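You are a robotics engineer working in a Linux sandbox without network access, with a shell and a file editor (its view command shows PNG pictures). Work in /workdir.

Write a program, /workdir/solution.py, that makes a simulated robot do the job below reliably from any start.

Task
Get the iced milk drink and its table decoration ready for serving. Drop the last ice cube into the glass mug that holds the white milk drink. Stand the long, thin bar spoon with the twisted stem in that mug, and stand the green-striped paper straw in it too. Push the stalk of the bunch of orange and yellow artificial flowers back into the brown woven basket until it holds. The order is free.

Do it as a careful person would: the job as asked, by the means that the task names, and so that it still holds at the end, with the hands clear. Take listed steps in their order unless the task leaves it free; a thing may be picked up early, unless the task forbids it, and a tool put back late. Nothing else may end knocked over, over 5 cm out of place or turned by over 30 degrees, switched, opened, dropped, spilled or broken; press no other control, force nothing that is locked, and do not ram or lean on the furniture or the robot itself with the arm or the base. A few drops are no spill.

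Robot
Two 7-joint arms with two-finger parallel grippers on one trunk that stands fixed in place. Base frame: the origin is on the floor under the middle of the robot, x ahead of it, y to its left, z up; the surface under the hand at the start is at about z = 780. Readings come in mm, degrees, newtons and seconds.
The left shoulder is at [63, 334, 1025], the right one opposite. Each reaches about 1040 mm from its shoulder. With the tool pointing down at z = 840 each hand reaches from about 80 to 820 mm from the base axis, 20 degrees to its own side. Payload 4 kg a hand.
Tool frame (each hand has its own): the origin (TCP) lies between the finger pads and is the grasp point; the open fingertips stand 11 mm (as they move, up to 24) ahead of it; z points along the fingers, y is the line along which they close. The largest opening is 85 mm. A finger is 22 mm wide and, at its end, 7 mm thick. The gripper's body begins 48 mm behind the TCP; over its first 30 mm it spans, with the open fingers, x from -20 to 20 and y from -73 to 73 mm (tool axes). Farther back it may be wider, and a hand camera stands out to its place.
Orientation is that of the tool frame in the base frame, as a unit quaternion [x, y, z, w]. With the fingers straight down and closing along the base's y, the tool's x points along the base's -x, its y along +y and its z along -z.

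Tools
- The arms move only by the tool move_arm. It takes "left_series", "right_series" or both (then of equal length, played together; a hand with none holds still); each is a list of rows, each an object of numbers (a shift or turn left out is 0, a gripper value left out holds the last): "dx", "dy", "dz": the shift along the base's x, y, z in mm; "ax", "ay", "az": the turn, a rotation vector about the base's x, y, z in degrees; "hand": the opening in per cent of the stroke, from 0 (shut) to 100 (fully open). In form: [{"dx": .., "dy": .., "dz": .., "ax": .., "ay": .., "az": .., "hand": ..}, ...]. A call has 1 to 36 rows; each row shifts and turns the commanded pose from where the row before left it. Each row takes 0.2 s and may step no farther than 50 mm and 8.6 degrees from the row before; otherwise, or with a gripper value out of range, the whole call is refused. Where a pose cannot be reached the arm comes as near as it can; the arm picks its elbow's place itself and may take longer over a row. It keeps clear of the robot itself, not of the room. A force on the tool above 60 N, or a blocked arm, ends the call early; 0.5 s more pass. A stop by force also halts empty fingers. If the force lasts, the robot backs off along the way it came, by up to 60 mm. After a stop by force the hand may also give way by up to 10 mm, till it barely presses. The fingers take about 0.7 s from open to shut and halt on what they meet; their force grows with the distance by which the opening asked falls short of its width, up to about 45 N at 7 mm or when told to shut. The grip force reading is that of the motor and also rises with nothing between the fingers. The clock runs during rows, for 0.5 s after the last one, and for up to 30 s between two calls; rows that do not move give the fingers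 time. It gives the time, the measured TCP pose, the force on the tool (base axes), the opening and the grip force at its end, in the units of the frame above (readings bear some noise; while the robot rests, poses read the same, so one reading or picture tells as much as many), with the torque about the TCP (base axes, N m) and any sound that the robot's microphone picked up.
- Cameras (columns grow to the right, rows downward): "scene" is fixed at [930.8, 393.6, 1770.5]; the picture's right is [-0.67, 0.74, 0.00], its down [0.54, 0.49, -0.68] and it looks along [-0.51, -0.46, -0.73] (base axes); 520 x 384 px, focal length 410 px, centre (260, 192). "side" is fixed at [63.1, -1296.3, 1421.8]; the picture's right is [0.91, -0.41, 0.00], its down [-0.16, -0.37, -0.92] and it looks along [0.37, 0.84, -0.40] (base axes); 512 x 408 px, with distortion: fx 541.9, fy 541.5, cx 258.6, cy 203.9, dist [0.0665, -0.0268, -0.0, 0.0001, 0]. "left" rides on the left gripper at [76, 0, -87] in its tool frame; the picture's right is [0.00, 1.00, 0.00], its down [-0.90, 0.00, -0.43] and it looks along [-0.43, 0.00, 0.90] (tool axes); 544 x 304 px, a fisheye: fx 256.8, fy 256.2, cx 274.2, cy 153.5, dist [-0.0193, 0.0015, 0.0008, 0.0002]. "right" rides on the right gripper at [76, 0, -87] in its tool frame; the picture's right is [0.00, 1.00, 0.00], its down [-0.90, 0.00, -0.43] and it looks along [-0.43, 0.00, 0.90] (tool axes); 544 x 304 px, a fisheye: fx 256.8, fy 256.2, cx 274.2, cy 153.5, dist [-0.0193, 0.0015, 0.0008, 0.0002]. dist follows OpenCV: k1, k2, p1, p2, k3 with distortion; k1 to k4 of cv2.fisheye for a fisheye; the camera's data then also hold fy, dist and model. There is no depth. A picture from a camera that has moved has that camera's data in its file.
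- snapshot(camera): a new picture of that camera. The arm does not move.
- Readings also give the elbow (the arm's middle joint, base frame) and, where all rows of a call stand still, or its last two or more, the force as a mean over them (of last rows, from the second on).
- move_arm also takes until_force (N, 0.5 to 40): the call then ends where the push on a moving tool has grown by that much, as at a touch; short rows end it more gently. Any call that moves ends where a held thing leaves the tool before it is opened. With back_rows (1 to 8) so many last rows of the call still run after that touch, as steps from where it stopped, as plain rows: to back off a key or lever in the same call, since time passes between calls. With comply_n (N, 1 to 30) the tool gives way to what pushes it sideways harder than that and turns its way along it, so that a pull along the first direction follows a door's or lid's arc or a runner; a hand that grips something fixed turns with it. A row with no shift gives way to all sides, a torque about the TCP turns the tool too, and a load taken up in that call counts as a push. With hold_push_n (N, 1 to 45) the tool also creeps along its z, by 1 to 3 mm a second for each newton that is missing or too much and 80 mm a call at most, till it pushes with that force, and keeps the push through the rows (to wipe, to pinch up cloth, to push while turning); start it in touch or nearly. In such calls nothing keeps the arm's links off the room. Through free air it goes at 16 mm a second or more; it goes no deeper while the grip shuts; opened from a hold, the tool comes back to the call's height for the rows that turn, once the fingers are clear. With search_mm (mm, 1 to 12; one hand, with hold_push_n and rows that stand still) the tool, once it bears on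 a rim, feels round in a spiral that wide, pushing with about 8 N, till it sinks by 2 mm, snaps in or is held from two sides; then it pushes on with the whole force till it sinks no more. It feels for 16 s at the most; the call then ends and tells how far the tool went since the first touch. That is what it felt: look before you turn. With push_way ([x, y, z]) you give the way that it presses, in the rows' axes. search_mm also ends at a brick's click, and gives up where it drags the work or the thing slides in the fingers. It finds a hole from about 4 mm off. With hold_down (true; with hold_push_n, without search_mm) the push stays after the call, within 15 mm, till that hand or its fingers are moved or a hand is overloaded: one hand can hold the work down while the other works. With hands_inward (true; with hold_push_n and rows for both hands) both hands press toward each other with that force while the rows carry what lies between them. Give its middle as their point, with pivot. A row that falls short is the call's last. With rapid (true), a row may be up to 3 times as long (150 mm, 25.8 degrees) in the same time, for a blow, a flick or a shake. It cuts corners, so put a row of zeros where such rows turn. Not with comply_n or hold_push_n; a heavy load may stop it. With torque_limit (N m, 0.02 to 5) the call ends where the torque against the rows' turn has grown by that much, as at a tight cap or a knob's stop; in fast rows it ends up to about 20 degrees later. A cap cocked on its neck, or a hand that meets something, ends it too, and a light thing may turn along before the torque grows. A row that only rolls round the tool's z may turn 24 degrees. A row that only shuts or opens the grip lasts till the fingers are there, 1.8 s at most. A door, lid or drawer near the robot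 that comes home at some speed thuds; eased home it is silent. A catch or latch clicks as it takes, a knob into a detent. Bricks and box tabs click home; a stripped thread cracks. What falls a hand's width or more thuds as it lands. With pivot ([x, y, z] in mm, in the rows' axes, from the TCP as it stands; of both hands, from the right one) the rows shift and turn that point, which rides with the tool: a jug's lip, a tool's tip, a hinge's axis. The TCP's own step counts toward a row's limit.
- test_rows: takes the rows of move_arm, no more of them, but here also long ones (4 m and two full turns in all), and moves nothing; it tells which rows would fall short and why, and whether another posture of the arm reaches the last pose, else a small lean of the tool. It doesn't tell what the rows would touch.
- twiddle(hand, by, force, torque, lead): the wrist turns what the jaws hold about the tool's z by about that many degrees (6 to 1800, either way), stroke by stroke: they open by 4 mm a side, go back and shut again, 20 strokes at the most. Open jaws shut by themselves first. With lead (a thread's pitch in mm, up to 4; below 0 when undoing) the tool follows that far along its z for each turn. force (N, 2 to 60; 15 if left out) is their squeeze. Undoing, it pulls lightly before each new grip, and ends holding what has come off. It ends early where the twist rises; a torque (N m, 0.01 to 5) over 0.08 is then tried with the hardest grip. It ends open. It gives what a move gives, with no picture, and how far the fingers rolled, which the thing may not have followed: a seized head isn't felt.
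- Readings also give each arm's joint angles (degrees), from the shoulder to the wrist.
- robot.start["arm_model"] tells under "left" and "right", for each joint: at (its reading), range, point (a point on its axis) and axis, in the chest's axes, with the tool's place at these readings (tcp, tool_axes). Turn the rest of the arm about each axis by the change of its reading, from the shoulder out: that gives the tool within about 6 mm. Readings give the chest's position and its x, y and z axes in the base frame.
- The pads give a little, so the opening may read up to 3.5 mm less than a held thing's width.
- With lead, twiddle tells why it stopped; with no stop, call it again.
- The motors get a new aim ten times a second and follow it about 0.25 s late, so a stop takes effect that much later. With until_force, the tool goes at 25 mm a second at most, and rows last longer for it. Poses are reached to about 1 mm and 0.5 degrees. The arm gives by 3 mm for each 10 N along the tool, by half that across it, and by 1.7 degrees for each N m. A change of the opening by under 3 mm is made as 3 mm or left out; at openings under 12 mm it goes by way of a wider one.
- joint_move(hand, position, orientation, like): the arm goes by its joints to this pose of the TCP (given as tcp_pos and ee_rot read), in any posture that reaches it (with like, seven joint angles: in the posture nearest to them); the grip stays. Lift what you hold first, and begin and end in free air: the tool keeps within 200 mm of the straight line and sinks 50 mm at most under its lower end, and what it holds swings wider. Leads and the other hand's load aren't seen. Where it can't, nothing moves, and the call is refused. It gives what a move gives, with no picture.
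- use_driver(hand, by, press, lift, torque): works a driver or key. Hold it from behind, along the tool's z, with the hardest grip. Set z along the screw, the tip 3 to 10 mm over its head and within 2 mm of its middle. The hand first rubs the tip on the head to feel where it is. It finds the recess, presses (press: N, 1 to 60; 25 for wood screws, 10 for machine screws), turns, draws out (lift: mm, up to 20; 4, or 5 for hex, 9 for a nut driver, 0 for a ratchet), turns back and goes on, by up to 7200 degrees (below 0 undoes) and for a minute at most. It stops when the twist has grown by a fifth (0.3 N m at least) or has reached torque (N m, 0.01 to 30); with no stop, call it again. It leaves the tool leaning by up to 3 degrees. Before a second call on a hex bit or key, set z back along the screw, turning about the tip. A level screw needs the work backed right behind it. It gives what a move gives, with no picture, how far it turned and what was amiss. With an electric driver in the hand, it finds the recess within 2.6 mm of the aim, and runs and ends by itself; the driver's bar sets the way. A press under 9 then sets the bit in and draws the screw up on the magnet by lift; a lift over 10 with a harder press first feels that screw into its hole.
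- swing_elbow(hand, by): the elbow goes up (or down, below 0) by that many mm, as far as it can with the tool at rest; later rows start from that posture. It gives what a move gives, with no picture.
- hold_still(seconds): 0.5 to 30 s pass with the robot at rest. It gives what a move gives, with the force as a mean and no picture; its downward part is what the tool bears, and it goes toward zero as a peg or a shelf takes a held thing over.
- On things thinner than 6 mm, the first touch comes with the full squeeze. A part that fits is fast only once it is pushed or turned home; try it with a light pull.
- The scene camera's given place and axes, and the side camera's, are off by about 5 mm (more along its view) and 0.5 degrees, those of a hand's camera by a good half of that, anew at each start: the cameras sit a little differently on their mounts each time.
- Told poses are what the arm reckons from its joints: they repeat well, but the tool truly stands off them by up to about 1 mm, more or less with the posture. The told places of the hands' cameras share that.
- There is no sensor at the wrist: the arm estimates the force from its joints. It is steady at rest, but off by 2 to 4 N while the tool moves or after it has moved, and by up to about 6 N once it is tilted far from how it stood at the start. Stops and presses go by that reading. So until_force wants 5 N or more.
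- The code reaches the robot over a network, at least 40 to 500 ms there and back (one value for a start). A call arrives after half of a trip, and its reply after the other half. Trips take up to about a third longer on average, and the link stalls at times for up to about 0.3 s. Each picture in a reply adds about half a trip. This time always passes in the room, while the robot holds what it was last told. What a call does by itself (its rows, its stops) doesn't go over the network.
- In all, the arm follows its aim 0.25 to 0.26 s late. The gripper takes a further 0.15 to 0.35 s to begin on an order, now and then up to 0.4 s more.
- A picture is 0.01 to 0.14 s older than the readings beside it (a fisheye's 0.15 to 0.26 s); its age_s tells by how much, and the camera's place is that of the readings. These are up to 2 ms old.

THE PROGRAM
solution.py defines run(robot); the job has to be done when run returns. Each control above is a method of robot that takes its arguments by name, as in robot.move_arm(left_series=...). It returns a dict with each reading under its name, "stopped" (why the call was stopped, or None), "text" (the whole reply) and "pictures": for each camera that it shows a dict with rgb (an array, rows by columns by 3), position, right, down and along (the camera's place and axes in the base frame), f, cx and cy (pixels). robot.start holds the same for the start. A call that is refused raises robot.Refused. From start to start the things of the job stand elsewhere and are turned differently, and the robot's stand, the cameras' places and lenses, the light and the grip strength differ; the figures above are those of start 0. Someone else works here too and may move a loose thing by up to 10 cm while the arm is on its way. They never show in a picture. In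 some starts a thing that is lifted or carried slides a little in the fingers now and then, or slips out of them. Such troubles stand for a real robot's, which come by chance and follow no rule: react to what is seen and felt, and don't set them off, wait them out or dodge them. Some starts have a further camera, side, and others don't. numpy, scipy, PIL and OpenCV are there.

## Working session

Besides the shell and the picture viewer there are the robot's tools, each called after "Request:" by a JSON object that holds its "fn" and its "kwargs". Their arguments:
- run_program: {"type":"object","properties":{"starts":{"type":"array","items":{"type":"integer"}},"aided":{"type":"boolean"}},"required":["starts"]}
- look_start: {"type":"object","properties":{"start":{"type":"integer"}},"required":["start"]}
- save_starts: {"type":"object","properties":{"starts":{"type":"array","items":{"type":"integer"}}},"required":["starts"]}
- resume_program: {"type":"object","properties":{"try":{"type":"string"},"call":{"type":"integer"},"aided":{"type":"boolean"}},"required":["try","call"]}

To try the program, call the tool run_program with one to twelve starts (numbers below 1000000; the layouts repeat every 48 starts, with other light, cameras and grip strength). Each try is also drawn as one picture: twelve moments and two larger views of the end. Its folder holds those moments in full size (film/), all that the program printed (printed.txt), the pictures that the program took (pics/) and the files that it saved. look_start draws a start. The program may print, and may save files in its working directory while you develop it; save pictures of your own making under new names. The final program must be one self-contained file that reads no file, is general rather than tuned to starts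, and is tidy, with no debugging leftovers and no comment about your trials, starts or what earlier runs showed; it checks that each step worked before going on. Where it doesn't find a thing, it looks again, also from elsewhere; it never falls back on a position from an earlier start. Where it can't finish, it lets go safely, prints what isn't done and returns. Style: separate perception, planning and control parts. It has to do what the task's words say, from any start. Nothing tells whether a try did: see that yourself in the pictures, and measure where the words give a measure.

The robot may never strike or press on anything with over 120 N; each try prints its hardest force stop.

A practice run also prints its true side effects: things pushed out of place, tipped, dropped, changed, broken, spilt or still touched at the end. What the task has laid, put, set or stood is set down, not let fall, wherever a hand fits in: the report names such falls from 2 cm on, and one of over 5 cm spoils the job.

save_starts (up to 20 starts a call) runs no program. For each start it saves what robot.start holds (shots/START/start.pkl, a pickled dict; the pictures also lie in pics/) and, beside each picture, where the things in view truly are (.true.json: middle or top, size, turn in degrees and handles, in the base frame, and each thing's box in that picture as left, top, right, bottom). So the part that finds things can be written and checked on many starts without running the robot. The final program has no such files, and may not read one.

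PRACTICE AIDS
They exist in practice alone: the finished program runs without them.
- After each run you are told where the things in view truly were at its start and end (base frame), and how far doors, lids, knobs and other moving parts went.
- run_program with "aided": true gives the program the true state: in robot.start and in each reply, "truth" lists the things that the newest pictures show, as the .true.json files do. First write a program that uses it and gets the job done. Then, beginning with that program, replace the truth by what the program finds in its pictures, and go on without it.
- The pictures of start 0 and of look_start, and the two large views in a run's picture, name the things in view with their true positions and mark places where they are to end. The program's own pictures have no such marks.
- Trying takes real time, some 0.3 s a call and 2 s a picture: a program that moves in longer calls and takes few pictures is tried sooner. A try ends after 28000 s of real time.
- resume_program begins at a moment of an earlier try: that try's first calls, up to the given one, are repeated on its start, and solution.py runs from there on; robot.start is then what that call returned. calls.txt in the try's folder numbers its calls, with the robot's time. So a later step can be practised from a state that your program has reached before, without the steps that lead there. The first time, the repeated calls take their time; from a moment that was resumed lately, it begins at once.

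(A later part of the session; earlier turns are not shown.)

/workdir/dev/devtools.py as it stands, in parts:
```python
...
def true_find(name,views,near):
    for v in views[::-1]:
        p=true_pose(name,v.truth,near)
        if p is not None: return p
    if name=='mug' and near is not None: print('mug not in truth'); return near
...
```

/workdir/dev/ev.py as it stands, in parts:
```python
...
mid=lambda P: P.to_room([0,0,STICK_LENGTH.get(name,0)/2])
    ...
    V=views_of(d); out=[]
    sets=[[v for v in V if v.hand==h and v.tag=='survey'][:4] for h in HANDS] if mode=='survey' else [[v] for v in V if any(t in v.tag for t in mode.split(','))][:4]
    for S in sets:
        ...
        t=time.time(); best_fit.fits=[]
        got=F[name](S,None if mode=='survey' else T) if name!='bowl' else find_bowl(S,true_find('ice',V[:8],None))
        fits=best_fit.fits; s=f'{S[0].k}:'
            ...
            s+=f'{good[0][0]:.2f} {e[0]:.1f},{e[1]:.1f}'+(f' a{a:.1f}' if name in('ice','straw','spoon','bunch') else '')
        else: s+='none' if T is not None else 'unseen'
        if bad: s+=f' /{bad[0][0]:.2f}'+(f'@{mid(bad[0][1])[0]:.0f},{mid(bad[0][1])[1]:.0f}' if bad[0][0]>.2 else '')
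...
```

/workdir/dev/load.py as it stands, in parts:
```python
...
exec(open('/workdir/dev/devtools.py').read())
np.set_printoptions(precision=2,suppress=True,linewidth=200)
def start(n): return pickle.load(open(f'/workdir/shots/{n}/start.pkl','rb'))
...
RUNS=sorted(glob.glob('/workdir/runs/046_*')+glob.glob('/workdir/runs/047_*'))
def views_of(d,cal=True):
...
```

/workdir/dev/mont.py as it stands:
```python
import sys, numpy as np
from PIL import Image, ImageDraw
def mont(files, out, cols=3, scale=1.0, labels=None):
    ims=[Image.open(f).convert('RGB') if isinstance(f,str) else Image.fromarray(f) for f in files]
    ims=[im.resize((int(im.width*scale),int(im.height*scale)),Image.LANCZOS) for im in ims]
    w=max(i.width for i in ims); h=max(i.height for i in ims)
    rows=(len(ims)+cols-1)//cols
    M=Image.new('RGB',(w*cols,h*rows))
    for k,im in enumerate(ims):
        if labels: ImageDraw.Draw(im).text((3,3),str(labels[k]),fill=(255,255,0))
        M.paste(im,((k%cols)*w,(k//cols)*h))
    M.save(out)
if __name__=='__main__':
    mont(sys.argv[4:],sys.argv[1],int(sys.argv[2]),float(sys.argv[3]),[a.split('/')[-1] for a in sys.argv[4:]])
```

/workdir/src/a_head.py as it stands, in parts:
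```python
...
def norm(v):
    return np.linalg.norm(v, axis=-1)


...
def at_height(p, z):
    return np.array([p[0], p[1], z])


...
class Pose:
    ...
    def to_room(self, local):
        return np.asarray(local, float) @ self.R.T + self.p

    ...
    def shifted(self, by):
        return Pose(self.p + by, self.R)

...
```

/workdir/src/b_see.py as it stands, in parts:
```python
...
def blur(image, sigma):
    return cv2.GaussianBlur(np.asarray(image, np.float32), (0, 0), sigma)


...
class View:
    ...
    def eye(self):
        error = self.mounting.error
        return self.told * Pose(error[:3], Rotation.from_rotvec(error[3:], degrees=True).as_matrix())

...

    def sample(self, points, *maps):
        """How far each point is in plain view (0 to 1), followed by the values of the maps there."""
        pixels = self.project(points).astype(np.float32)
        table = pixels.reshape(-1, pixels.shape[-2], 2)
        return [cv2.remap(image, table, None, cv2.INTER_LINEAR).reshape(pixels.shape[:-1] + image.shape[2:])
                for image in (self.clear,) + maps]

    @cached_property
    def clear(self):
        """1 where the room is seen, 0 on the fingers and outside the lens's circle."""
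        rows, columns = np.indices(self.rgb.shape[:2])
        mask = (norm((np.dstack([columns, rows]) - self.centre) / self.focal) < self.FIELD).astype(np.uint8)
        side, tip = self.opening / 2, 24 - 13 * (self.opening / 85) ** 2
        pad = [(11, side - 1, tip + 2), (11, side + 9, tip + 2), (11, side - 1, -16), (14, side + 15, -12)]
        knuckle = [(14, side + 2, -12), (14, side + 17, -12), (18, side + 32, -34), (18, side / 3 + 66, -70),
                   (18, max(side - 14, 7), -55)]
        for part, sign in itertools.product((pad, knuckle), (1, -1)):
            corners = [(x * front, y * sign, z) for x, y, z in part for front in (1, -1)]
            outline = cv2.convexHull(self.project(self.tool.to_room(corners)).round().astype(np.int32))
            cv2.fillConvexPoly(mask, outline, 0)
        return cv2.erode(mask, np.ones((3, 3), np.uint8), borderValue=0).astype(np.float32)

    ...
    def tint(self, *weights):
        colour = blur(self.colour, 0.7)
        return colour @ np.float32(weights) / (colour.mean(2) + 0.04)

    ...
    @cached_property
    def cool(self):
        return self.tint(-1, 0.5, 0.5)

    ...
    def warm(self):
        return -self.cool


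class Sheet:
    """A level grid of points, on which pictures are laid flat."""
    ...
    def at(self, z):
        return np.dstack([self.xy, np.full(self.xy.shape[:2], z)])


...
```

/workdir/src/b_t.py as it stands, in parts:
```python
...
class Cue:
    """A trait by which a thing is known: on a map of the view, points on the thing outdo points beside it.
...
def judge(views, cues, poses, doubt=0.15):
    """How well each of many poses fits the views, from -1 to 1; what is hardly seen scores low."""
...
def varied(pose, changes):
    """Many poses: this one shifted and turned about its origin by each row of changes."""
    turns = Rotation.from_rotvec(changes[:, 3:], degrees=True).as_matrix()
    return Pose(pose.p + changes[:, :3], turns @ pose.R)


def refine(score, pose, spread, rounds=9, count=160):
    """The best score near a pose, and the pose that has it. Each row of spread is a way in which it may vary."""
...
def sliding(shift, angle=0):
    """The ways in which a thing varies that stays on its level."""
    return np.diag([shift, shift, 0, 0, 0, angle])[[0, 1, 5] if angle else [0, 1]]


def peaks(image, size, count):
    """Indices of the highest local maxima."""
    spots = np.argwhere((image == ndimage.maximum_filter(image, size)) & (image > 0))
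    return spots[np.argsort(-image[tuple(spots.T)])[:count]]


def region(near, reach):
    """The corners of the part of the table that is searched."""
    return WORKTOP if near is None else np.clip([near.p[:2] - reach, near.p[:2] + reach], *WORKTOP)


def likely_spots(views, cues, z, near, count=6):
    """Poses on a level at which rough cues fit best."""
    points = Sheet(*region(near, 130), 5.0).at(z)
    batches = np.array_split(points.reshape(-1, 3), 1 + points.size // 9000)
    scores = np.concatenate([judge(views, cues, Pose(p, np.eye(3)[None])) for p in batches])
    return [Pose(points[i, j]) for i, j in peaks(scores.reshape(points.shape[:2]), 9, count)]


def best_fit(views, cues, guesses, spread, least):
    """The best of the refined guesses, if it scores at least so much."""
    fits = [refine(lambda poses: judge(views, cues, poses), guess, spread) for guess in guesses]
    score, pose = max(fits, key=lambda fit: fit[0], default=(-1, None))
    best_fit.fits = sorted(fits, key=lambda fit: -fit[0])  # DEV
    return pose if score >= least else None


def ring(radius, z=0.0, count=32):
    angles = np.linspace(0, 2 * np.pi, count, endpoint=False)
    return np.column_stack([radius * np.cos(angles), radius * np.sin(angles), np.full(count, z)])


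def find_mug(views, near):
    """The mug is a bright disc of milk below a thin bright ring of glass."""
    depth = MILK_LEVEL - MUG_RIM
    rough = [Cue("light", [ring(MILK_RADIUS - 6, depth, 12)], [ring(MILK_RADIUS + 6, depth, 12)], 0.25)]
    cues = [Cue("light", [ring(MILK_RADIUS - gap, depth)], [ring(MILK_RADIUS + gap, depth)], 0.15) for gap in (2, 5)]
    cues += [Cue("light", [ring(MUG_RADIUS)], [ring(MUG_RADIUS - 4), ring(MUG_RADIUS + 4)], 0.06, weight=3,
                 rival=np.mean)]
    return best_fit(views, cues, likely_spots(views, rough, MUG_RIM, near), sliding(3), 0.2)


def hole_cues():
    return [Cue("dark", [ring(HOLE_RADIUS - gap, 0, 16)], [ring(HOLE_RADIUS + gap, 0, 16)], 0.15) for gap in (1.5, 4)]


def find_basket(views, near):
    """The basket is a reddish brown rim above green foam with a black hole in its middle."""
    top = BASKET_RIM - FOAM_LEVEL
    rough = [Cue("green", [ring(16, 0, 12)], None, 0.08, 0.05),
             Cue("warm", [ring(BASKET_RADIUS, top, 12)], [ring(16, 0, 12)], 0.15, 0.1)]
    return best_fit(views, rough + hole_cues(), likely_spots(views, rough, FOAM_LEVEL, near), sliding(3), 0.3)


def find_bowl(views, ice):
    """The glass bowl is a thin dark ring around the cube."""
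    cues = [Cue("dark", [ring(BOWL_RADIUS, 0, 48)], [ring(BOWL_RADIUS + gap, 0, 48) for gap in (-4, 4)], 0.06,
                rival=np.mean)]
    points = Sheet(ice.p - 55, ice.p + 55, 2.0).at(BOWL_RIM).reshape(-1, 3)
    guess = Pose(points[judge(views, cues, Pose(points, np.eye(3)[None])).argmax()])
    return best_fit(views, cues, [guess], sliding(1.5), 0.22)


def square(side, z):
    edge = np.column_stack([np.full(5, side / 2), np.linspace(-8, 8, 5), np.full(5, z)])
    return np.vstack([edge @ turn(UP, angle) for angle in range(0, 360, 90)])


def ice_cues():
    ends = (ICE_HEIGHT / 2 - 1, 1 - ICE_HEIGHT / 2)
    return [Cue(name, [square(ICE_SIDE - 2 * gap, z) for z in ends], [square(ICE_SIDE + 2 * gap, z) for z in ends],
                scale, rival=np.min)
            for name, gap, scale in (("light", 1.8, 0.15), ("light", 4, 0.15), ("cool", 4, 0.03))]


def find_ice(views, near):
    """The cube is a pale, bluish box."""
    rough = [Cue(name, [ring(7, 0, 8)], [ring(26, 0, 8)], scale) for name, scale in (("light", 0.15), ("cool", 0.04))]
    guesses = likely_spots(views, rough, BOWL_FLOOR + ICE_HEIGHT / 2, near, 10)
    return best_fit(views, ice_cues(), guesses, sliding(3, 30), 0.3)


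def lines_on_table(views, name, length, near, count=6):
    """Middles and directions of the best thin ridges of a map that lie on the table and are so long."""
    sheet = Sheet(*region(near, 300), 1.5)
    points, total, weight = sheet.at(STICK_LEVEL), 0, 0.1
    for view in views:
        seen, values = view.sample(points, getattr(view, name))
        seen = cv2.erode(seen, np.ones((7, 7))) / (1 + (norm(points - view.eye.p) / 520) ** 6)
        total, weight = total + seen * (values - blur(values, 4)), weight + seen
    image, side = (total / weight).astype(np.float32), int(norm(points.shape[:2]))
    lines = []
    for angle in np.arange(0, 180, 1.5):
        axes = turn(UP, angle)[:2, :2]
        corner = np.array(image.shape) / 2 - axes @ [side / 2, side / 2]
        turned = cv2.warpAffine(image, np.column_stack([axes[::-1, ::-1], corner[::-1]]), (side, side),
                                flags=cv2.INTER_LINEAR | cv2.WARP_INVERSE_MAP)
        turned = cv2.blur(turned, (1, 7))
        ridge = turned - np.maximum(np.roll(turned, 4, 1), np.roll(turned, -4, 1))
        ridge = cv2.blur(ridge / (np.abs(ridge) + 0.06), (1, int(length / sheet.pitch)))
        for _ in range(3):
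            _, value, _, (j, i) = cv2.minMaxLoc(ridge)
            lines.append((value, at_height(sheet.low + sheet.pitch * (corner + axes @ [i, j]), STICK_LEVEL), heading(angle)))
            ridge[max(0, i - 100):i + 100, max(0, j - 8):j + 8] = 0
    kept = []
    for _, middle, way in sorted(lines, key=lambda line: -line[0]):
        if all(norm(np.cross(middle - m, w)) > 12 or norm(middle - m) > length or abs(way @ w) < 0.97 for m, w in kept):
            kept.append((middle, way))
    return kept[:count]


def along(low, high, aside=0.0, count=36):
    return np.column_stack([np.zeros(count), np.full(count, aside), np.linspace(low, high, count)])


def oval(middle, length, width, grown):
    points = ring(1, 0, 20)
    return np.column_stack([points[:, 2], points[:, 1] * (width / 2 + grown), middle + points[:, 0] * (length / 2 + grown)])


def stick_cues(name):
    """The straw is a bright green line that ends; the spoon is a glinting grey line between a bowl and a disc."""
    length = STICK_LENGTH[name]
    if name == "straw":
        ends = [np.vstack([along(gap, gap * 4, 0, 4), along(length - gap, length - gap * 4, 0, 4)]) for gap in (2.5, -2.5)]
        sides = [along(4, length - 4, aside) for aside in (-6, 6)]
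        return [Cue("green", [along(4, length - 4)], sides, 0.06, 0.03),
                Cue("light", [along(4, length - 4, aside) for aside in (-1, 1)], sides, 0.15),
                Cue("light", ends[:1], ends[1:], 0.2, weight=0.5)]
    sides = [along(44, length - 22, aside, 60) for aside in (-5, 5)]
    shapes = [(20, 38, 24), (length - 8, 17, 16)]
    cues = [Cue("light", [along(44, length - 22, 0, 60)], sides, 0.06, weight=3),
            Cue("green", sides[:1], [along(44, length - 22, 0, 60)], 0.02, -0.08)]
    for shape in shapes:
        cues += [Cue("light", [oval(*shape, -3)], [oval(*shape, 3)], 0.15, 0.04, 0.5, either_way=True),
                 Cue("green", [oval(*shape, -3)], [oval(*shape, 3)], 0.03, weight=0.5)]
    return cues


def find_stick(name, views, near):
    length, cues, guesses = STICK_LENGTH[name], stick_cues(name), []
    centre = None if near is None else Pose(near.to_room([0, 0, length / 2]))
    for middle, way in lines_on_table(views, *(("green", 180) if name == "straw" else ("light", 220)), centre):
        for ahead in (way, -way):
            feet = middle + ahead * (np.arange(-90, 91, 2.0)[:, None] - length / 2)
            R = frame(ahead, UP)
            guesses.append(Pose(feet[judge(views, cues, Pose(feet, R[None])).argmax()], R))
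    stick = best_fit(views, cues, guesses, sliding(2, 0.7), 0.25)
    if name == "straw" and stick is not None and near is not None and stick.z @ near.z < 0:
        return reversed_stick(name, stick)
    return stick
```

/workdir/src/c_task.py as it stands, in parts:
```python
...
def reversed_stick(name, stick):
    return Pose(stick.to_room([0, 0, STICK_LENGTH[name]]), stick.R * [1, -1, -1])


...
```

```bash
cd /workdir; python - <<'EOF'
s=open('/workdir/src/b_t.py').read()
a=s.index('def likely_spots'); b=s.index('def best_fit')
s=s[:a]+'''def likely_spots(views, cues, z, near, count=6):
    """Places on a level at which rough cues fit best."""
    points = Sheet(*region(near, 130), 5.0).at(z)
    batches = np.array_split(points.reshape(-1, 3), 1 + points.size // 9000)
    scores = np.concatenate([judge(views, cues, Pose(p, np.eye(3)[None])) for p in batches])
    return [points[i, j] for i, j in peaks(scores.reshape(points.shape[:2]), 9, count)]


def scan(views, cues, spot, reach, yaws=(0,)):
    """The pose that fits best of a lattice around a spot."""
    steps = np.arange(-reach, reach + 1, 3.0)
    poses = varied(Pose(spot), np.array([(x, y, 0, 0, 0, yaw) for x in steps for y in steps for yaw in yaws]))
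    best = judge(views, cues, poses).argmax()
    return Pose(poses.p[best], poses.R[best])


'''+s[b:]
s=s.replace('''    return best_fit(views, cues, likely_spots(views, rough, MUG_RIM, near), sliding(3), 0.2)''','''    guesses = [scan(views, cues, spot, 12) for spot in likely_spots(views, rough, MUG_RIM, near)]
    return best_fit(views, cues, guesses, sliding(1.5), 0.3)''')
s=s.replace('''    return best_fit(views, rough + hole_cues(), likely_spots(views, rough, FOAM_LEVEL, near), sliding(3), 0.3)''','''    cues = rough + hole_cues() + [Cue("dark", [ring(BASKET_RADIUS, top)], [ring(BASKET_RADIUS + 22, top)], 0.2)]
    guesses = [scan(views, cues, spot, 27) for spot in likely_spots(views, rough, FOAM_LEVEL, near)]
    return best_fit(views, cues, guesses, sliding(1.5), 0.3)''')
s=s.replace('''    points = Sheet(ice.p - 55, ice.p + 55, 2.0).at(BOWL_RIM).reshape(-1, 3)
    guess = Pose(points[judge(views, cues, Pose(points, np.eye(3)[None])).argmax()])
    return best_fit(views, cues, [guess], sliding(1.5), 0.22)''','''    return best_fit(views, cues, [scan(views, cues, at_height(ice.p, BOWL_RIM), 54)], sliding(1.5), 0.22)''')
s=s.replace('''("cool", 4, 0.03))]''','''("blue", 4, 0.03))]''')
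s=s.replace('''("cool", 0.04))]
    guesses = likely_spots(views, rough, BOWL_FLOOR + ICE_HEIGHT / 2, near, 10)
    return best_fit(views, ice_cues(), guesses, sliding(3, 30), 0.3)''','''("blue", 0.04))]
    guesses = [scan(views, ice_cues(), spot, 9, range(0, 90, 15))
               for spot in likely_spots(views, rough, BOWL_FLOOR + ICE_HEIGHT / 2, near, 8)]
    return best_fit(views, ice_cues(), guesses, sliding(1.5, 7), 0.3)''')
open('/workdir/src/b_t.py','w').write(s)
s=open('/workdir/src/b_see.py').read()
s=s.replace('''    def cool(self):
        return self.tint(-1, 0.5, 0.5)''','''    def blue(self):
        return self.tint(-0.5, -0.5, 1)''').replace("return -self.cool","return self.tint(1, -0.5, -0.5)")
open('/workdir/src/b_see.py','w').write(s)
s=open('/workdir/dev/ev.py').read()
s=s.replace("else: s+='none' if T is not None else 'unseen'","else: s+='none' if T is not None and max(v.sample(mid(T)[None],v.light)[0][0] for v in S)>.5 else 'hid'")
open('/workdir/dev/ev.py','w').write(s)
EOF
(python dev/ev.py mug "mug,check ice"; python dev/ev.py basket survey) > tmp/o1 & (python dev/ev.py ice survey; python dev/ev.py ice "hover ice,near ice") > tmp/o2; wait; cat tmp/o1 tmp/o2
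```

```text
t13 25:0.59 0.1,2.1 /0.28@363,184 | 27:0.63 0.4,2.4 /0.24@347,177 | 52:0.30 3.7,2.5 /0.19 | 62:0.30 1.8,1.8 /0.21@480,169
rt2 13:0.53 -0.1,1.8 /0.23@670,103 | 15:0.54 0.9,1.4 /0.22@569,42 | 40:0.35 2.7,-0.5 /0.22@486,18 | 50:0.31 4.1,-2.2 /0.23@482,19
100 13:0.63 0.9,-0.5 /0.22@311,3 | 15:0.64 0.7,-1.2 /0.20
101 15:0.54 0.1,1.3 /0.22@505,-146 | 17:0.60 0.5,0.2 /0.22@384,66 | 44:0.41 1.7,-0.8 /0.23@376,-7 | 54:0.43 1.2,-2.7 /0.19
102 13:0.65 -0.0,0.8 /0.19 | 15:0.66 -0.2,0.5 /0.16 | 79:0.32 0.1,-0.2 /0.22@399,85
103 13:0.60 0.6,0.5 /0.18 | 15:0.62 0.3,0.3 /0.19 | 69:0.43 0.5,-1.1 /0.21@254,140
104 13:0.57 -0.5,-1.4 /0.28@204,-109 | 15:0.60 -0.2,-1.4 /0.19 | 42:0.52 0.6,1.0 /0.18 | 52:0.37 -2.1,1.1 /0.17
105 13:0.58 0.2,0.3 /0.20@356,122 | 15:0.65 -0.4,0.3 /0.17 | 67:0.25 3.9,1.5 /0.20@410,207
106 13:0.60 -2.0,-0.4 /0.21@428,-29 | 15:0.58 -1.9,-0.0 /0.23@328,-104
107 15:0.62 2.5,0.9 /0.19 | 17:0.64 2.7,1.0 /0.24@458,265 | 65:0.46 2.0,0.8 /0.21@337,174 | 75:0.34 1.7,0.5 /0.21@274,249
108 15:0.62 -0.4,0.3 /0.24@426,-89 | 17:0.66 -0.9,0.4 /0.25@444,-47 | 44:0.46 -0.4,0.8 /0.19 | 54:0.38 0.3,0.8 /0.19
109 13:0.61 -0.9,0.5 /0.20@420,254 | 15:0.60 -1.2,0.6 /0.20@454,129 | 52:0.41 2.4,0.3 /0.29@458,121 | 62:0.31 0.4,0.7 /0.24@485,164
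110 13:0.58 0.3,0.2 /0.20@245,224 | 15:0.64 0.8,-0.1 /0.25@451,212 | 46:0.40 -0.8,-0.2 /0.15 | 56:0.30 1.0,0.2 /0.22@266,229
111 13:0.50 -1.2,-0.3 /0.23@505,139 | 15:0.49 -0.9,-0.0 /0.26@298,5 | 42:0.43 -0.8,0.4 /0.15 | 52:0.37 -0.6,1.1 /0.30@274,183
t13 0:0.36 1.1,3.2 /0.47@463,236 | 4:0.60 1.1,1.4 /0.23@445,149
rt2 0:0.30 0.6,1.1 /0.35@562,254 | 4:0.43 2.1,3.9 /0.25@587,183
100 0:0.38 -0.5,-2.0 /0.34@533,300 | 4:0.47 0.6,-0.8 /0.16
101 0:none /0.28@479,200 | 4:0.67 0.3,-0.2 /0.32@470,112
102 0:0.41 1.6,-0.5 /0.34@532,302 | 4:0.48 0.7,0.2 /0.18
103 0:0.14 -0.6,-4.8 /0.33@476,250 | 4:0.66 0.8,-0.4 /0.21@466,128
104 0:0.24 0.1,-3.0 /0.32@429,217 | 4:0.64 0.2,-0.5 /0.27@431,139
105 0:0.35 -0.0,-2.1 /0.36@569,289 | 4:0.44 -0.8,0.1 /0.29@562,230
106 0:0.36 -1.2,-2.1 /0.39@560,253 | 4:0.56 0.7,0.6 /0.24@517,139
107 0:0.40 -0.0,1.4 /0.31@533,302 | 4:0.50 3.1,-3.2 /0.15
108 0:0.32 0.3,1.2 /0.32@477,253 | 4:0.65 1.9,-0.7 /0.25@462,121
109 0:0.36 -0.3,2.0 /0.46@457,237 | 4:0.58 -0.6,-0.2 /0.13
110 0:0.32 -1.1,-1.4 /0.35@477,221 | 4:0.51 0.5,-1.0 /0.24@497,121
111 0:0.41 1.0,1.6 /0.34@532,303 | 4:0.60 -1.2,-0.1 /0.21@528,296
t13 0:none /0.40@462,205 | 4:0.54 1.5,2.3 a-0.8 /0.41@720,-373
rt2 0:none /0.35@531,296 | 4:0.48 1.6,3.0 a-8.0 /0.39@770,-372
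100 0:none /0.35@227,261 | 4:0.53 0.9,-0.5 a-3.3 /0.39@773,-385
101 0:none /0.44@548,672 | 4:0.61 0.7,0.0 a0.9 /0.38@439,176
102 0:none /0.35@230,264 | 4:0.53 0.5,0.1 a-5.3 /0.37@773,-383
103 0:none /0.39@429,297 | 4:0.58 0.5,-0.2 a-1.6 /0.36@239,-381
104 0:none /0.42@237,264 | 4:0.59 0.9,0.2 a-1.9 /0.34@675,-197
105 0:none /0.33@660,635 | 4:0.52 -2.0,0.6 a-3.5 /0.37@823,-383
106 0:none /0.34@476,-103 | 4:0.50 1.6,1.8 a-9.0 /0.44@770,-374
107 0:none /0.40@240,267 | 4:0.52 1.4,-2.7 a-1.4 /0.39@772,-388
108 0:none /0.36@429,299 | 4:0.60 2.0,0.3 a-2.6 /0.39@672,-374
109 0:none /0.37@461,204 | 4:0.53 0.8,0.2 a1.7 /0.46@718,-374
110 0:none /0.33@227,263 | 4:0.53 -0.5,-1.5 a-3.0 /0.35@773,-434
111 0:none /0.36@235,268 | 4:0.54 0.0,0.1 a0.8 /0.38@226,-260
t13 8:0.71 1.2,1.5 a-0.1 /0.42@723,-369 | 9:0.72 0.2,1.7 a-2.4 /0.38@801,-273 | 10:0.53 2.0,1.7 a0.1 /0.34@920,-394 | 11:none /0.47@782,-448
rt2 8:0.69 0.3,1.0 a-1.3 /0.48@827,-431 | 9:0.67 -0.2,0.8 a2.9 /0.46@829,-355
100 8:0.68 -0.2,-2.6 a-1.6 /0.48@842,-145 | 9:0.59 -2.6,-0.2 a-4.6 /0.49@742,-330
101 8:0.68 1.2,-1.0 a0.4 /0.49@726,-489 | 9:0.68 1.2,-0.1 a-0.5 /0.49@724,-485 | 10:0.67 1.0,-0.6 a-0.6 /0.50@726,-489 | 11:0.68 1.6,0.5 a1.3 /0.47@724,-483
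102 8:0.68 0.1,-0.2 a-0.9 /0.45@776,-380 | 9:0.59 -2.5,1.7 a-2.1 /0.44@822,-354
103 8:0.66 0.4,-0.8 a-1.0 /0.51@724,-437 | 9:0.69 1.0,-0.7 a-0.5 /0.60@725,-432
104 8:0.63 -0.2,-0.9 a0.7 /0.43@693,-205 | 9:0.68 -0.5,-0.2 a-1.4 /0.50@693,-376
105 8:0.69 -0.7,1.4 a-0.4 /0.48@825,-383 | 9:0.66 -0.0,0.5 a-2.8 /0.37@780,-325
106 8:0.72 -0.5,1.6 a-0.1 /0.34@760,-217 | 9:0.70 -2.1,1.4 a-1.0 /0.40@813,-244
107 8:0.68 3.2,-2.4 a0.6 /0.47@777,-389 | 9:0.61 3.5,-3.8 a-0.5 /0.45@715,-335 | 10:0.67 3.6,-2.4 a-0.9 /0.48@777,-389 | 11:0.63 4.5,-4.5 a-1.6 /0.49@748,-335
108 8:0.63 0.6,-1.0 a0.1 /0.37@671,-372 | 9:0.73 -0.2,-0.4 a2.7 /0.46@768,-301 | 10:0.52 2.3,1.4 a-1.9 /0.29@873,-396 | 11:0.54 2.2,1.6 a-2.0 /0.48@699,-415
109 8:0.72 -0.7,-0.3 a0.3 /0.33@747,-375 | 9:0.73 -1.1,-0.3 a4.8 /0.39@802,-274
110 8:0.67 0.1,-1.4 a-1.4 /0.45@775,-438 | 9:0.57 -2.0,0.5 a7.8 /0.49@782,-434
111 8:0.73 -0.5,-0.7 a-1.3 /0.55@727,-327 | 9:0.74 -0.4,-0.8 a4.6 /0.46@746,-325
```

```bash
cd /workdir; cat > tmp/c11.py <<'EOF'
exec(open('dev/load.py').read())
rows=[]
for d in RUNS:
    V=views_of(d)
    for S in [V[:4],V[4:8]]+[[v] for v in V if v.tag in('hover ice','near ice')][:2]:
        T=true_find('ice',S,None)
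        if T is None: T=true_find('ice',V,None)
        find_ice(S,None if len(S)>1 else T)
        for sc,P in best_fit.fits:
            if sc<.3: continue
            good=norm((P.p-T.p)[:2])<10
            v=min(S,key=lambda v:norm(v.eye.p-P.p)+1000*(1-v.sample(P.p[None],v.light)[0][0]))
            pin=P.to_room(np.vstack([ring(7,10,12),ring(3,10,6)])); pout=P.to_room(ring(30,-11,24))
            _,b,g,l=v.sample(pin,v.blue,v.green,v.light); _,b2,g2,l2=v.sample(pout,v.blue,v.green,v.light)
            rows.append((good,len(S),sc,np.median(b),np.median(g),np.median(b)-np.median(b2),np.median(l)-np.median(l2),l.std()))
R=np.array(rows,float)
for n in (4,1):
  for g in (1,0):
    X=R[(R[:,0]==g)&(R[:,1]==n)&(R[:,2]>(.3 if n==4 else .42))][:,2:]; print('good' if g else 'bad',n,len(X),'score blue green dblue dlight std'); print(np.percentile(X,[0,10,50,90,100],axis=0).round(3).__str__())
EOF
sed -i 's/precision=2/precision=3/' dev/load.py; python tmp/c11.py
```

```text
good 4 14 score blue green dblue dlight std
[[0.479 0.118 0.009 0.107 0.353 0.007]
 [0.508 0.119 0.014 0.112 0.367 0.012]
 [0.531 0.125 0.016 0.123 0.46  0.014]
 [0.599 0.134 0.02  0.139 0.725 0.019]
 [0.612 0.142 0.022 0.159 0.793 0.028]]
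bad 4 83 score blue green dblue dlight std
[[ 0.3   -0.122 -0.029 -0.051 -1.313  0.   ]
 [ 0.308  0.    -0.001  0.     0.     0.001]
 [ 0.339  0.02   0.03   0.04   0.366  0.076]
 [ 0.393  0.086  0.049  0.079  0.74   0.227]
 [ 0.46   0.182  0.098  0.642  0.973  1.125]]
good 1 28 score blue green dblue dlight std
[[0.571 0.107 0.012 0.097 0.32  0.004]
 [0.603 0.116 0.013 0.113 0.375 0.007]
 [0.682 0.124 0.017 0.13  0.673 0.026]
 [0.725 0.131 0.02  0.144 0.814 0.043]
 [0.737 0.141 0.021 0.174 0.831 0.057]]
bad 1 32 score blue green dblue dlight std
[[ 0.422 -0.163 -0.015 -0.103 -0.304  0.038]
 [ 0.434 -0.013 -0.01  -0.004  0.013  0.076]
 [ 0.462  0.013  0.034  0.018  0.438  0.129]
 [ 0.5    0.027  0.043  0.041  0.68   0.307]
 [ 0.6    0.036  0.044  0.046  0.867  0.497]]
```

```bash
cd /workdir; python - <<'EOF'
s=open('/workdir/src/b_t.py').read()
a=s.index('def ice_cues'); b=s.index('def lines_on_table')
s=s[:a]+'''def ice_cues():
    ends = (ICE_HEIGHT / 2 - 1, 1 - ICE_HEIGHT / 2)
    cues = [Cue(name, [square(ICE_SIDE - 2 * gap, z) for z in ends], [square(ICE_SIDE + 2 * gap, z) for z in ends],
                scale, rival=np.min)
            for name, gap, scale in (("light", 1.8, 0.15), ("light", 4, 0.15), ("blue", 4, 0.04))]
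    return cues + [Cue("blue", [ring(6, 5, 12)], None, 0.02, 0.07, weight=1.5)]


def find_ice(views, near):
    """The cube is a pale, bluish box."""
    rough = [Cue(name, [ring(7, 0, 8)], [ring(26, 0, 8)], scale) for name, scale in (("light", 0.15), ("blue", 0.08))]
    guesses = [scan(views, ice_cues(), spot, 9, range(0, 90, 15))
               for spot in likely_spots(views, rough, BOWL_FLOOR + ICE_HEIGHT / 2, near, 8)]
    return best_fit(views, ice_cues(), guesses, sliding(1.5, 7), 0.42)


'''+s[b:]
s=s.replace('''[ring(16, 0, 12)], 0.15, 0.1)]''','''[ring(16, 0, 12)], 0.15, 0.1),
             Cue("blue", [ring(16, 0, 12), ring(BASKET_RADIUS, top, 12)], None, 0.1, -0.3)]''')
open('/workdir/src/b_t.py','w').write(s)
EOF
(python dev/ev.py basket survey; python dev/ev.py straw survey; python dev/ev.py straw "hover straw,near straw") > tmp/o1 & (python dev/ev.py ice survey; python dev/ev.py spoon survey; python dev/ev.py spoon "hover spoon,near spoon") > tmp/o2; wait; cat tmp/o1 tmp/o2 | grep :
```

```text
t13 0:0.38 0.9,3.1 /0.29@680,598 | 4:0.60 1.1,1.4 /0.14
rt2 0:0.33 0.7,1.1 /0.26@740,566 | 4:0.45 2.3,3.8 /0.22@508,49
100 0:0.40 -0.5,-2.0 /0.31@693,622 | 4:0.49 0.6,-0.7 /0.23@889,-521
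101 0:none /0.33@596,565 | 4:0.67 0.3,-0.2 /0.27@985,-263
102 0:0.43 1.6,-0.5 /0.32@692,634 | 4:0.50 0.7,0.3 /0.15
103 0:0.19 -0.6,-4.8 /0.34@600,580 | 4:0.66 0.7,-0.4 /0.25@984,-224
104 0:0.28 0.1,-3.0 /0.31@611,578 | 4:0.64 0.2,-0.5 /0.28@985,-219
105 0:0.38 -0.0,-2.1 /0.32@735,633 | 4:0.47 -0.7,0.0 /0.18
106 0:0.38 -1.2,-2.2 /0.26@739,570 | 4:0.57 0.8,0.7 /0.14
107 0:0.41 -0.1,1.3 /0.33@694,630 | 4:0.52 3.2,-3.2 /0.21@886,-523
108 0:0.35 0.3,1.1 /0.33@612,578 | 4:0.64 1.9,-0.7 /0.28@988,-220
109 0:0.38 -0.4,2.0 /0.29@457,237 | 4:0.59 -0.6,-0.1 /0.16
110 0:0.35 -1.1,-1.4 /0.27@680,578 | 4:0.53 0.5,-1.0 /0.23@888,-568
111 0:0.42 1.1,1.5 /0.33@691,633 | 4:0.60 -1.0,-0.3 /0.24@875,-504
t13 0:hid /-0.05 | 4:0.55 0.4,1.4 a0.4 /0.13
rt2 0:0.16 -4.0,0.1 a-3.0 /-0.08 | 4:0.52 -0.9,-1.9 a-0.1 /0.10
100 0:none /-0.06 | 4:0.55 0.8,-1.4 a0.0 /0.03
101 0:0.28 0.1,-2.2 a-0.4 /-0.06 | 4:0.50 0.4,0.1 a-0.3 /0.13
102 0:0.43 -0.7,0.9 a0.6 /-0.05 | 4:0.49 -0.3,-1.0 a0.3 /0.15
103 0:0.26 -1.6,-0.9 a-0.6 /-0.07 | 4:0.54 0.2,0.5 a0.1 /0.10
104 0:none /-0.04 | 4:0.50 -0.3,-0.2 a-0.5 /0.11
105 0:0.44 -0.4,1.3 a-0.4 /-0.09 | 4:0.48 1.1,0.4 a-0.6 /0.13
106 0:0.25 -0.9,-8.0 a-0.5 /-0.08 | 4:0.54 0.3,1.2 a0.2 /0.18
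107 0:0.32 -0.1,-0.8 a0.6 /-0.06 | 4:0.45 -2.1,-0.1 a-0.0 /0.01
108 0:hid /-0.07 | 4:0.56 1.2,-1.6 a-0.3 /0.10
109 0:hid /-0.04 | 4:0.52 -0.5,0.3 a0.4 /0.11
110 0:none /-0.05 | 4:0.53 -0.5,0.5 a-0.3 /0.13
111 0:0.48 -0.5,-0.2 a-0.2 /-0.05 | 4:0.45 0.3,-0.8 a-0.3 /0.01
t13 47:0.50 0.2,0.1 a0.4 /0.11 | 48:0.55 1.2,-4.2 a-0.3 /0.19
rt2 35:0.53 -1.1,-7.4 a-0.4 /0.16 | 36:0.53 -0.1,-7.8 a-0.5 /0.27@726,-366
101 39:0.54 0.7,-2.1 a-0.3 /0.06 | 40:0.53 0.8,-3.8 a-0.1 /0.21@328,-348
102 49:0.53 0.6,-1.5 a0.3 /0.19 | 50:0.55 1.0,-5.6 a-0.1 /0.26@349,-341 | 54:0.55 0.7,-0.2 a0.0 /0.21@411,-425 | 55:0.57 1.3,0.2 a-0.1 /0.24@349,-342
103 37:0.52 -0.2,-1.7 a0.3 /0.04 | 38:0.55 0.4,-3.3 a0.0 /0.07 | 42:0.56 0.2,-0.5 a-0.1 /-0.02 | 43:0.60 0.7,0.0 a0.1 /0.07
104 37:0.48 -0.1,1.1 a-0.5 /0.26@391,-290 | 38:0.50 -0.2,5.3 a-0.4 /0.24@626,-379
105 37:0.56 0.8,2.7 a-0.4 /0.11 | 38:0.55 0.8,2.3 a-0.4 /0.22@538,-247 | 42:0.59 0.4,-0.5 a-0.1 /0.11 | 43:0.60 0.3,1.6 a-0.0 /0.22@569,-250
107 39:0.52 -2.1,2.6 a-0.1 /0.13 | 40:0.59 -2.5,4.1 a-0.3 /0.21@478,-357 | 44:0.56 -2.1,0.9 a-0.3 /0.09 | 45:0.59 -2.4,1.5 a-0.4 /0.24@475,-349
108 39:0.57 1.5,-3.1 a-0.4 /0.17 | 40:0.56 1.7,-7.6 a-0.6 /0.23@280,-369
109 37:0.54 -0.4,-1.3 a0.4 /0.03 | 38:0.55 0.5,-6.2 a-0.2 /0.23@450,-470 | 42:0.55 -0.3,0.4 a0.0 /0.04 | 43:0.59 0.2,-1.2 a-0.0 /0.17
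110 41:0.56 -0.9,-1.4 a-0.2 /0.17 | 42:0.55 -0.1,-6.3 a-0.9 /0.21@680,-305
111 37:0.54 0.8,-1.4 a-0.3 /0.14 | 38:0.53 1.1,-6.3 a-0.6 /0.12
t13 0:none /0.40@613,583 | 4:0.56 1.5,2.3 a-0.3 /0.25@944,-27
rt2 0:none /0.43@651,580 | 4:0.53 1.6,3.1 a-8.1 /0.32@328,-284
100 0:none /0.44@607,672 | 4:0.56 0.7,-0.6 a-0.6 /0.25@936,12
101 0:none /0.43@556,573 | 4:0.62 0.7,0.0 a0.9 /0.40@594,-102
102 0:none /0.44@607,671 | 4:0.56 0.5,0.0 a-5.2 /0.29@229,-262
103 0:none /0.44@563,585 | 4:0.59 0.5,-0.3 a-1.9 /0.25@911,-42
104 0:none /0.44@552,586 | 4:0.60 0.9,0.2 a-1.9 /0.34@295,-9
105 0:none /0.43@660,635 | 4:0.54 -2.0,0.6 a-3.6 /0.22@984,17
106 0:none /0.41@659,583 | 4:0.53 1.6,1.8 a-9.0 /0.23@1004,-37
107 0:none /0.43@609,670 | 4:0.55 1.3,-2.8 a-1.8 /0.23@226,-254
108 0:none /0.44@562,588 | 4:0.60 2.0,0.3 a-2.7 /0.22@907,-43
109 0:none /0.35@604,630 | 4:0.56 0.8,0.2 a1.7 /0.25@943,-30
110 0:none /0.39@599,623 | 4:0.54 -0.6,-1.5 a-3.0 /0.20@938,-39
111 0:none /0.44@612,637 | 4:0.58 0.0,0.0 a0.9 /0.34@227,-257
t13 0:hid /0.33@300,398 | 4:0.48 -1.6,-0.7 a0.5 /0.47@516,-263
rt2 0:hid /0.29@792,-118 | 4:0.46 0.6,1.4 a0.2 /0.47@534,-205
100 0:none /0.32@296,408 | 4:none /0.45@454,-324
101 0:hid /0.36@301,-197 | 4:0.50 0.8,-2.9 a0.2 /0.51@295,-146
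102 0:hid /0.44@498,-145 | 4:0.56 -0.4,-1.3 a-0.2 /0.50@371,-366
103 0:hid /0.45@408,-165 | 4:0.41 1.1,-0.6 a-0.1 /0.48@405,-159
104 0:hid /0.39@526,-137 | 4:none /0.52@526,-131
105 0:hid /0.45@580,-131 | 4:0.58 -0.5,-1.2 a0.2 /0.50@439,-269
106 0:hid /0.30@570,-227 | 4:0.57 1.0,-2.0 a0.4 /0.50@418,-296
107 0:none /0.34@535,-153 | 4:none /0.49@537,-151
108 0:hid /0.25@469,-228 | 4:0.39 -0.9,-0.4 a0.0 /0.48@538,-282
109 0:hid /0.31@296,615 | 4:0.48 -0.2,-1.3 a0.3 /0.47@516,-263
110 0:hid /0.34@576,-225 | 4:0.46 0.7,-1.0 a0.2 /0.46@502,-174
111 0:none /0.47@480,-177 | 4:none /0.43@450,-76
t13 57:0.44 -2.0,-1.6 a-0.6 /0.37@399,-317 | 58:0.43 -1.6,-1.0 a0.0 /0.46@723,-360
rt2 45:0.61 -0.2,0.8 a0.1 /0.54@393,-303 | 46:0.63 0.4,-0.6 a0.0 /0.56@393,-304
101 49:0.60 1.0,-2.5 a0.0 /0.51@360,-478 | 50:0.65 2.0,-2.1 a0.5 /0.56@361,-474
102 74:0.56 0.4,-2.2 a-0.6 /0.51@368,-360 | 75:0.62 1.4,-3.2 a-0.3 /0.57@369,-360
103 62:0.55 -0.8,-0.9 a0.1 /0.48@301,-378 | 63:0.45 -1.4,-9.1 a0.2 /0.45@292,-537 | 64:0.48 -0.3,-0.0 a-0.1 /0.42@319,-455 | 65:0.63 -0.6,-0.8 a0.3 /0.57@316,-462
104 47:0.51 -1.1,-2.4 a-0.5 /0.45@376,-304 | 48:0.63 -0.2,-2.0 a-0.1 /0.59@361,-316
105 62:0.62 -1.4,-1.8 a-0.1 /0.55@438,-273 | 63:0.65 0.4,-2.6 a0.3 /0.58@440,-273
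107 70:none /0.41@548,-155 | 71:0.56 -1.6,-2.5 a-0.1 /0.52@334,-150
108 49:0.44 -1.4,0.3 a0.1 /0.37@281,-350 | 50:0.59 -1.5,-2.0 a0.1 /0.52@281,-344
109 57:0.50 -0.5,-1.3 a0.2 /0.41@396,-314 | 58:0.45 -0.6,-3.1 a-0.1 /0.46@722,-362
110 51:0.42 0.3,1.6 a-0.1 /0.44@294,-521 | 52:0.45 0.3,-2.6 a-0.1 /0.41@348,-346
111 47:0.45 0.1,-1.4 a0.3 /0.40@348,-166 | 48:0.62 -0.5,-0.5 a0.0 /0.57@348,-169
```

```bash
cd /workdir; cat > tmp/c12.py <<'EOF'
exec(open('dev/load.py').read())
rows={k:[] for k in ('true','rev','straw','trueS')}
for d in RUNS:
    V=views_of(d)
    for S in [V[4:8]]+[[v] for v in V if v.tag in('hover spoon','near spoon')][:2]:
        T=true_find('spoon',S,None)
        if T is None: continue
        cues=stick_cues('spoon'); sc,P=refine(lambda p:judge(S,cues,p),T,sliding(1.5,.5))
        L=290;one=lambda P:Pose(P.p[None],P.R[None])
        def vals(P):
            g=[np.average(*[np.concatenate(x) for x in zip(*[(lambda c,a,b:(a-b,c+1e-6))(*v.sample(P.to_room(along(50,240)),v.green),v.sample(P.to_room(along(50,240,7)),v.green)[1]) for v in S])][:1],weights=np.concatenate([v.sample(P.to_room(along(50,240)),v.green)[0]+1e-6 for v in S]))]
            return [judge(S,[c],one(P))[0] for c in cues]+g
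        rows['true' if len(S)==1 else 'trueS'].append(vals(P))
        rows['rev'].append(vals(refine(lambda p:judge(S,cues,p),reversed_stick('spoon',P),sliding(8,.5))[1]))
        if len(S)>1:
            W=true_find('straw',S,None); rows['straw'].append(vals(refine(lambda p:judge(S,cues,p),W.shifted(-W.z*46),sliding(2,.5))[1]))
            print(d[-3:],round(sc,2),P.to_room([0,0,145]).round(),[i for i,(m,w) in enumerate(lines_on_table(S,'light',220,None,40)) if norm(np.cross(m-P.p,P.z))<6 and abs(w@P.z)>.99])
for k,r in rows.items(): print(k); print(np.percentile(r,[0,15,50,85,100],axis=0).round(2))
EOF
python tmp/c12.py
```

```text
t13 0.48 [ 399. -319.  783.] [2]
rt2 0.46 [ 388. -324.  783.] [1]
100 0.28 [ 442. -216.  783.] []
101 0.5 [ 361. -500.  783.] [2]
102 0.56 [ 381. -380.  783.] [0]
103 0.41 [ 306. -357.  783.] [4]
104 0.36 [ 376. -302.  783.] [6]
105 0.58 [ 436. -294.  783.] [2]
106 0.57 [ 428. -320.  783.] [1]
107 0.3 [ 342. -128.  783.] [16]
108 0.39 [ 283. -324.  783.] [5, 21]
109 0.48 [ 398. -319.  783.] [4]
110 0.46 [ 339. -319.  783.] [1]
111 0.35 [ 354. -143.  783.] [10]
true
[[0.03 0.55 0.29 0.17 0.   0.   0.02]
 [0.39 0.56 0.32 0.28 0.43 0.26 0.03]
 [0.66 0.59 0.42 0.4  0.51 0.43 0.04]
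 [0.76 0.62 0.52 0.44 0.61 0.47 0.04]
 [0.79 0.64 0.57 0.45 0.65 0.49 0.05]]
rev
[[ 0.04  0.55  0.    0.    0.09 -0.14  0.02]
 [ 0.27  0.59  0.14  0.1   0.26  0.14  0.03]
 [ 0.47  0.62  0.26  0.16  0.34  0.21  0.03]
 [ 0.73  0.7   0.35  0.23  0.38  0.31  0.04]
 [ 0.76  0.71  0.41  0.26  0.5   0.39  0.04]]
straw
[[ 0.57  0.1  -0.05 -0.15 -0.09 -0.04  0.09]
 [ 0.63  0.43 -0.03 -0.05 -0.06 -0.04  0.09]
 [ 0.69  0.51  0.01 -0.02  0.01  0.03  0.1 ]
 [ 0.7   0.6   0.06  0.06  0.1   0.09  0.11]
 [ 0.72  0.65  0.08  0.12  0.2   0.15  0.12]]
trueS
[[0.04 0.65 0.26 0.25 0.21 0.3  0.02]
 [0.19 0.68 0.37 0.35 0.33 0.33 0.02]
 [0.42 0.69 0.42 0.45 0.39 0.42 0.03]
 [0.6  0.7  0.49 0.5  0.45 0.49 0.03]
 [0.62 0.71 0.54 0.51 0.51 0.53 0.04]]
```

```bash
cd /workdir; python - <<'EOF'
s=open('/workdir/src/b_t.py').read()
a=s.index('def stick_cues'); b=s.index('def find_stick')
s=s[:a]+'''def stick_cues(name):
    """The straw is a bright green line that ends; the spoon is a glinting grey line between a bowl and a disc."""
    length = STICK_LENGTH[name]
    if name == "straw":
        ends = [np.vstack([along(gap, gap * 3, 0, 4), along(length - gap, length - gap * 3, 0, 4)]) for gap in (2, -2)]
        sides = [along(4, length - 4, aside) for aside in (-6, 6)]
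        return [Cue("green", [along(4, length - 4)], sides, 0.04, 0.04),
                Cue("gleam", [along(4, length - 4, aside) for aside in (-1, 1)], sides, 0.3),
                Cue("gleam", ends[:1], ends[1:], 0.5)]
    stem = [along(44, length - 22, aside, 60) for aside in (0, -2.5, 2.5, -5.5, 5.5)]
    cues = [Cue("gleam", stem[:1], stem[3:], 0.15, weight=3, rival=np.mean),
            Cue("green", stem[3:], stem[:3], 0.02, -0.08)]
    for shape, weight in (((20, 38, 24), 1.2), ((length - 8, 17, 16), 0.8)):
        cues += [Cue("light", [oval(*shape, -3)], [oval(*shape, 3)], 0.15, 0.04, weight, either_way=True),
                 Cue("green", [oval(*shape, -3)], [oval(*shape, 3)], 0.03, weight=weight)]
    return cues


'''+s[b:]
s=s.replace('else ("light", 220)','else ("gleam", 220)').replace("cv2.blur(turned, (1, 7))","cv2.blur(turned, (1, 21))").replace("near, count=6):\n    \"\"\"Middles","near, count=8):\n    \"\"\"Middles")
open('/workdir/src/b_t.py','w').write(s)
s=open('/workdir/src/b_see.py').read()
s=s.replace('''    @cached_property
    def blue(self):''','''    @cached_property
    def gleam(self):
        """High on steel and on the straw's stripes of both colours, low on the reddish table."""
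        return self.light + 3 * self.green

    @cached_property
    def blue(self):''')
open('/workdir/src/b_see.py','w').write(s)
s=open('/workdir/dev/ev.py').read()
s=s.replace("if mode=='survey' else [[v]","if mode=='survey' else [V[:8]] if mode=='both' else [[v]").replace("None if mode=='survey' else T)","None if mode in('survey','both') else T)")
open('/workdir/dev/ev.py','w').write(s)
EOF
(python dev/ev.py straw "hover straw,near straw" | cut -c1-80; python dev/ev.py straw both) > tmp/o1 & ( python dev/ev.py spoon both; python dev/ev.py spoon "hover spoon,near spoon") > tmp/o2; wait; cat tmp/o1 tmp/o2 | grep :
```

```text
t13 47:0.56 0.3,0.4 a0.4 /0.19 | 48:0.58 1.0,-1.3 a-0.3 /0.24@474,-463
rt2 35:0.54 -1.1,-3.7 a-0.4 /0.12 | 36:0.56 -0.2,-5.8 a-0.4 /0.22@725,-365
101 39:0.51 0.7,-2.3 a-0.3 /0.08 | 40:0.54 0.9,-3.2 a-0.2 /0.18
102 49:0.53 0.6,-1.3 a0.3 /0.10 | 50:0.56 0.7,-3.1 a0.3 /0.22@349,-341 | 54:0.55
103 37:0.52 -0.1,-1.7 a0.1 /0.04 | 38:0.56 0.3,-3.2 a0.1 /0.10 | 42:0.55 0.2,-0.
104 37:0.51 -0.0,0.9 a-0.5 /0.20@391,-289 | 38:0.55 -0.3,3.0 a-0.6 /0.23@398,-28
105 37:0.56 0.7,2.3 a-0.5 /0.07 | 38:0.57 0.4,5.4 a-0.7 /0.23@538,-247 | 42:0.59
107 39:0.53 -2.2,2.8 a-0.1 /0.10 | 40:0.58 -2.8,4.6 a-0.5 /0.19 | 44:0.56 -2.2,0
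108 39:0.58 1.4,-3.4 a-0.4 /0.15 | 40:0.60 1.6,-5.2 a-0.1 /0.17
109 37:0.55 -0.4,-1.2 a0.3 /0.13 | 38:0.57 0.2,-3.6 a0.1 /0.22@450,-468 | 42:0.5
110 41:0.56 -0.9,-1.8 a-0.2 /0.13 | 42:0.58 -0.7,-3.9 a-0.3 /0.14
111 37:0.54 0.7,-1.2 a-0.2 /0.32@582,37 | 38:0.56 1.1,-2.8 a-0.6 /0.26@799,158
t13 0:0.57 0.4,1.3 a0.4 /0.12
rt2 0:0.46 -0.7,-1.8 a-0.2 /0.04
100 0:0.53 0.7,-1.7 a-0.0 /-0.04
101 0:0.45 0.5,-0.2 a-0.3 /0.07
102 0:0.47 -0.4,-0.4 a0.3 /-0.06
103 0:0.42 -0.1,0.1 a0.0 /0.03
104 0:0.39 0.1,-0.3 a-0.4 /0.03
105 0:0.43 0.4,0.4 a-0.6 /0.05
106 0:0.48 0.2,0.6 a0.2 /0.09
107 0:0.41 -2.0,-0.1 a0.1 /-0.02
108 0:0.55 1.1,-1.4 a-0.2 /0.03
109 0:0.53 -0.4,0.5 a0.4 /0.11
110 0:0.47 -0.8,0.4 a-0.3 /0.06
111 0:0.46 0.1,-0.6 a-0.3 /-0.03
t13 0:0.51 -1.6,-0.6 a0.4 /0.40@408,-340
rt2 0:0.48 0.7,2.3 a0.4 /0.37@392,-304
100 0:none /0.35@297,515
101 0:0.51 0.0,-3.5 a0.4 /0.41@360,-494
102 0:0.53 -0.5,-1.6 a-0.2 /0.44@367,-360
103 0:0.46 0.8,-0.9 a-0.1 /0.39@320,-138
104 0:0.45 0.2,0.8 a-0.2 /0.38@527,-132
105 0:0.53 -0.6,-0.7 a0.2 /0.42@439,-269
106 0:0.53 0.8,-0.8 a0.2 /0.41@418,-296
107 0:none /0.37@300,-397
108 0:0.47 -0.7,0.5 a0.1 /0.38@280,-346
109 0:0.50 -0.2,-1.7 a0.3 /0.40@398,-321
110 0:0.50 0.9,-0.6 a0.3 /0.42@345,-341
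111 0:0.38 0.8,-1.5 a0.5 /0.38@298,-470
t13 57:0.47 -2.1,-2.3 a-0.3 /0.37@399,-319 | 58:0.50 -1.5,-1.4 a0.1 /0.38@407,-340
rt2 45:0.54 0.2,0.1 a0.5 /0.44@231,-280 | 46:0.56 -0.0,-1.1 a-0.2 /0.48@387,-323
101 49:0.55 0.9,-1.7 a-0.0 /0.41@361,-498 | 50:0.58 1.5,-1.8 a0.3 /0.45@361,-478
102 74:0.49 0.3,-2.2 a-0.6 /0.42@368,-361 | 75:0.54 1.2,-2.9 a-0.3 /0.46@369,-360
103 62:0.52 -0.8,-1.3 a0.1 /0.41@301,-379 | 63:0.38 -1.3,-9.8 a0.1 /0.37@204,-314 | 64:0.48 -0.5,-0.0 a0.2 /0.38@323,-443 | 65:0.56 -0.5,-0.8 a0.3 /0.46@316,-462
104 47:0.49 -1.1,-1.9 a-0.4 /0.42@377,-303 | 48:0.56 -0.1,-2.0 a-0.0 /0.48@363,-315
105 62:0.54 -1.3,-1.4 a-0.2 /0.48@239,-275 | 63:0.57 0.4,-2.5 a0.3 /0.46@440,-273
107 70:0.35 -1.6,-3.2 a0.3 /0.37@203,-24 | 71:0.49 -1.6,-1.0 a-0.0 /0.44@334,-150
108 49:0.48 -1.3,-0.7 a0.4 /0.38@283,-326 | 50:0.55 -1.3,-1.4 a0.3 /0.45@282,-344
109 57:0.49 -0.1,-1.5 a0.3 /0.39@399,-321 | 58:0.49 -0.1,-1.7 a-0.0 /0.38@406,-340
110 51:0.44 0.1,-0.5 a-0.3 /0.37@341,-325 | 52:0.45 0.3,-2.9 a-0.1 /0.39@346,-340
111 47:0.47 0.2,-0.7 a0.3 /0.40@204,-30 | 48:0.53 -0.4,-0.6 a0.0 /0.47@353,-149
```

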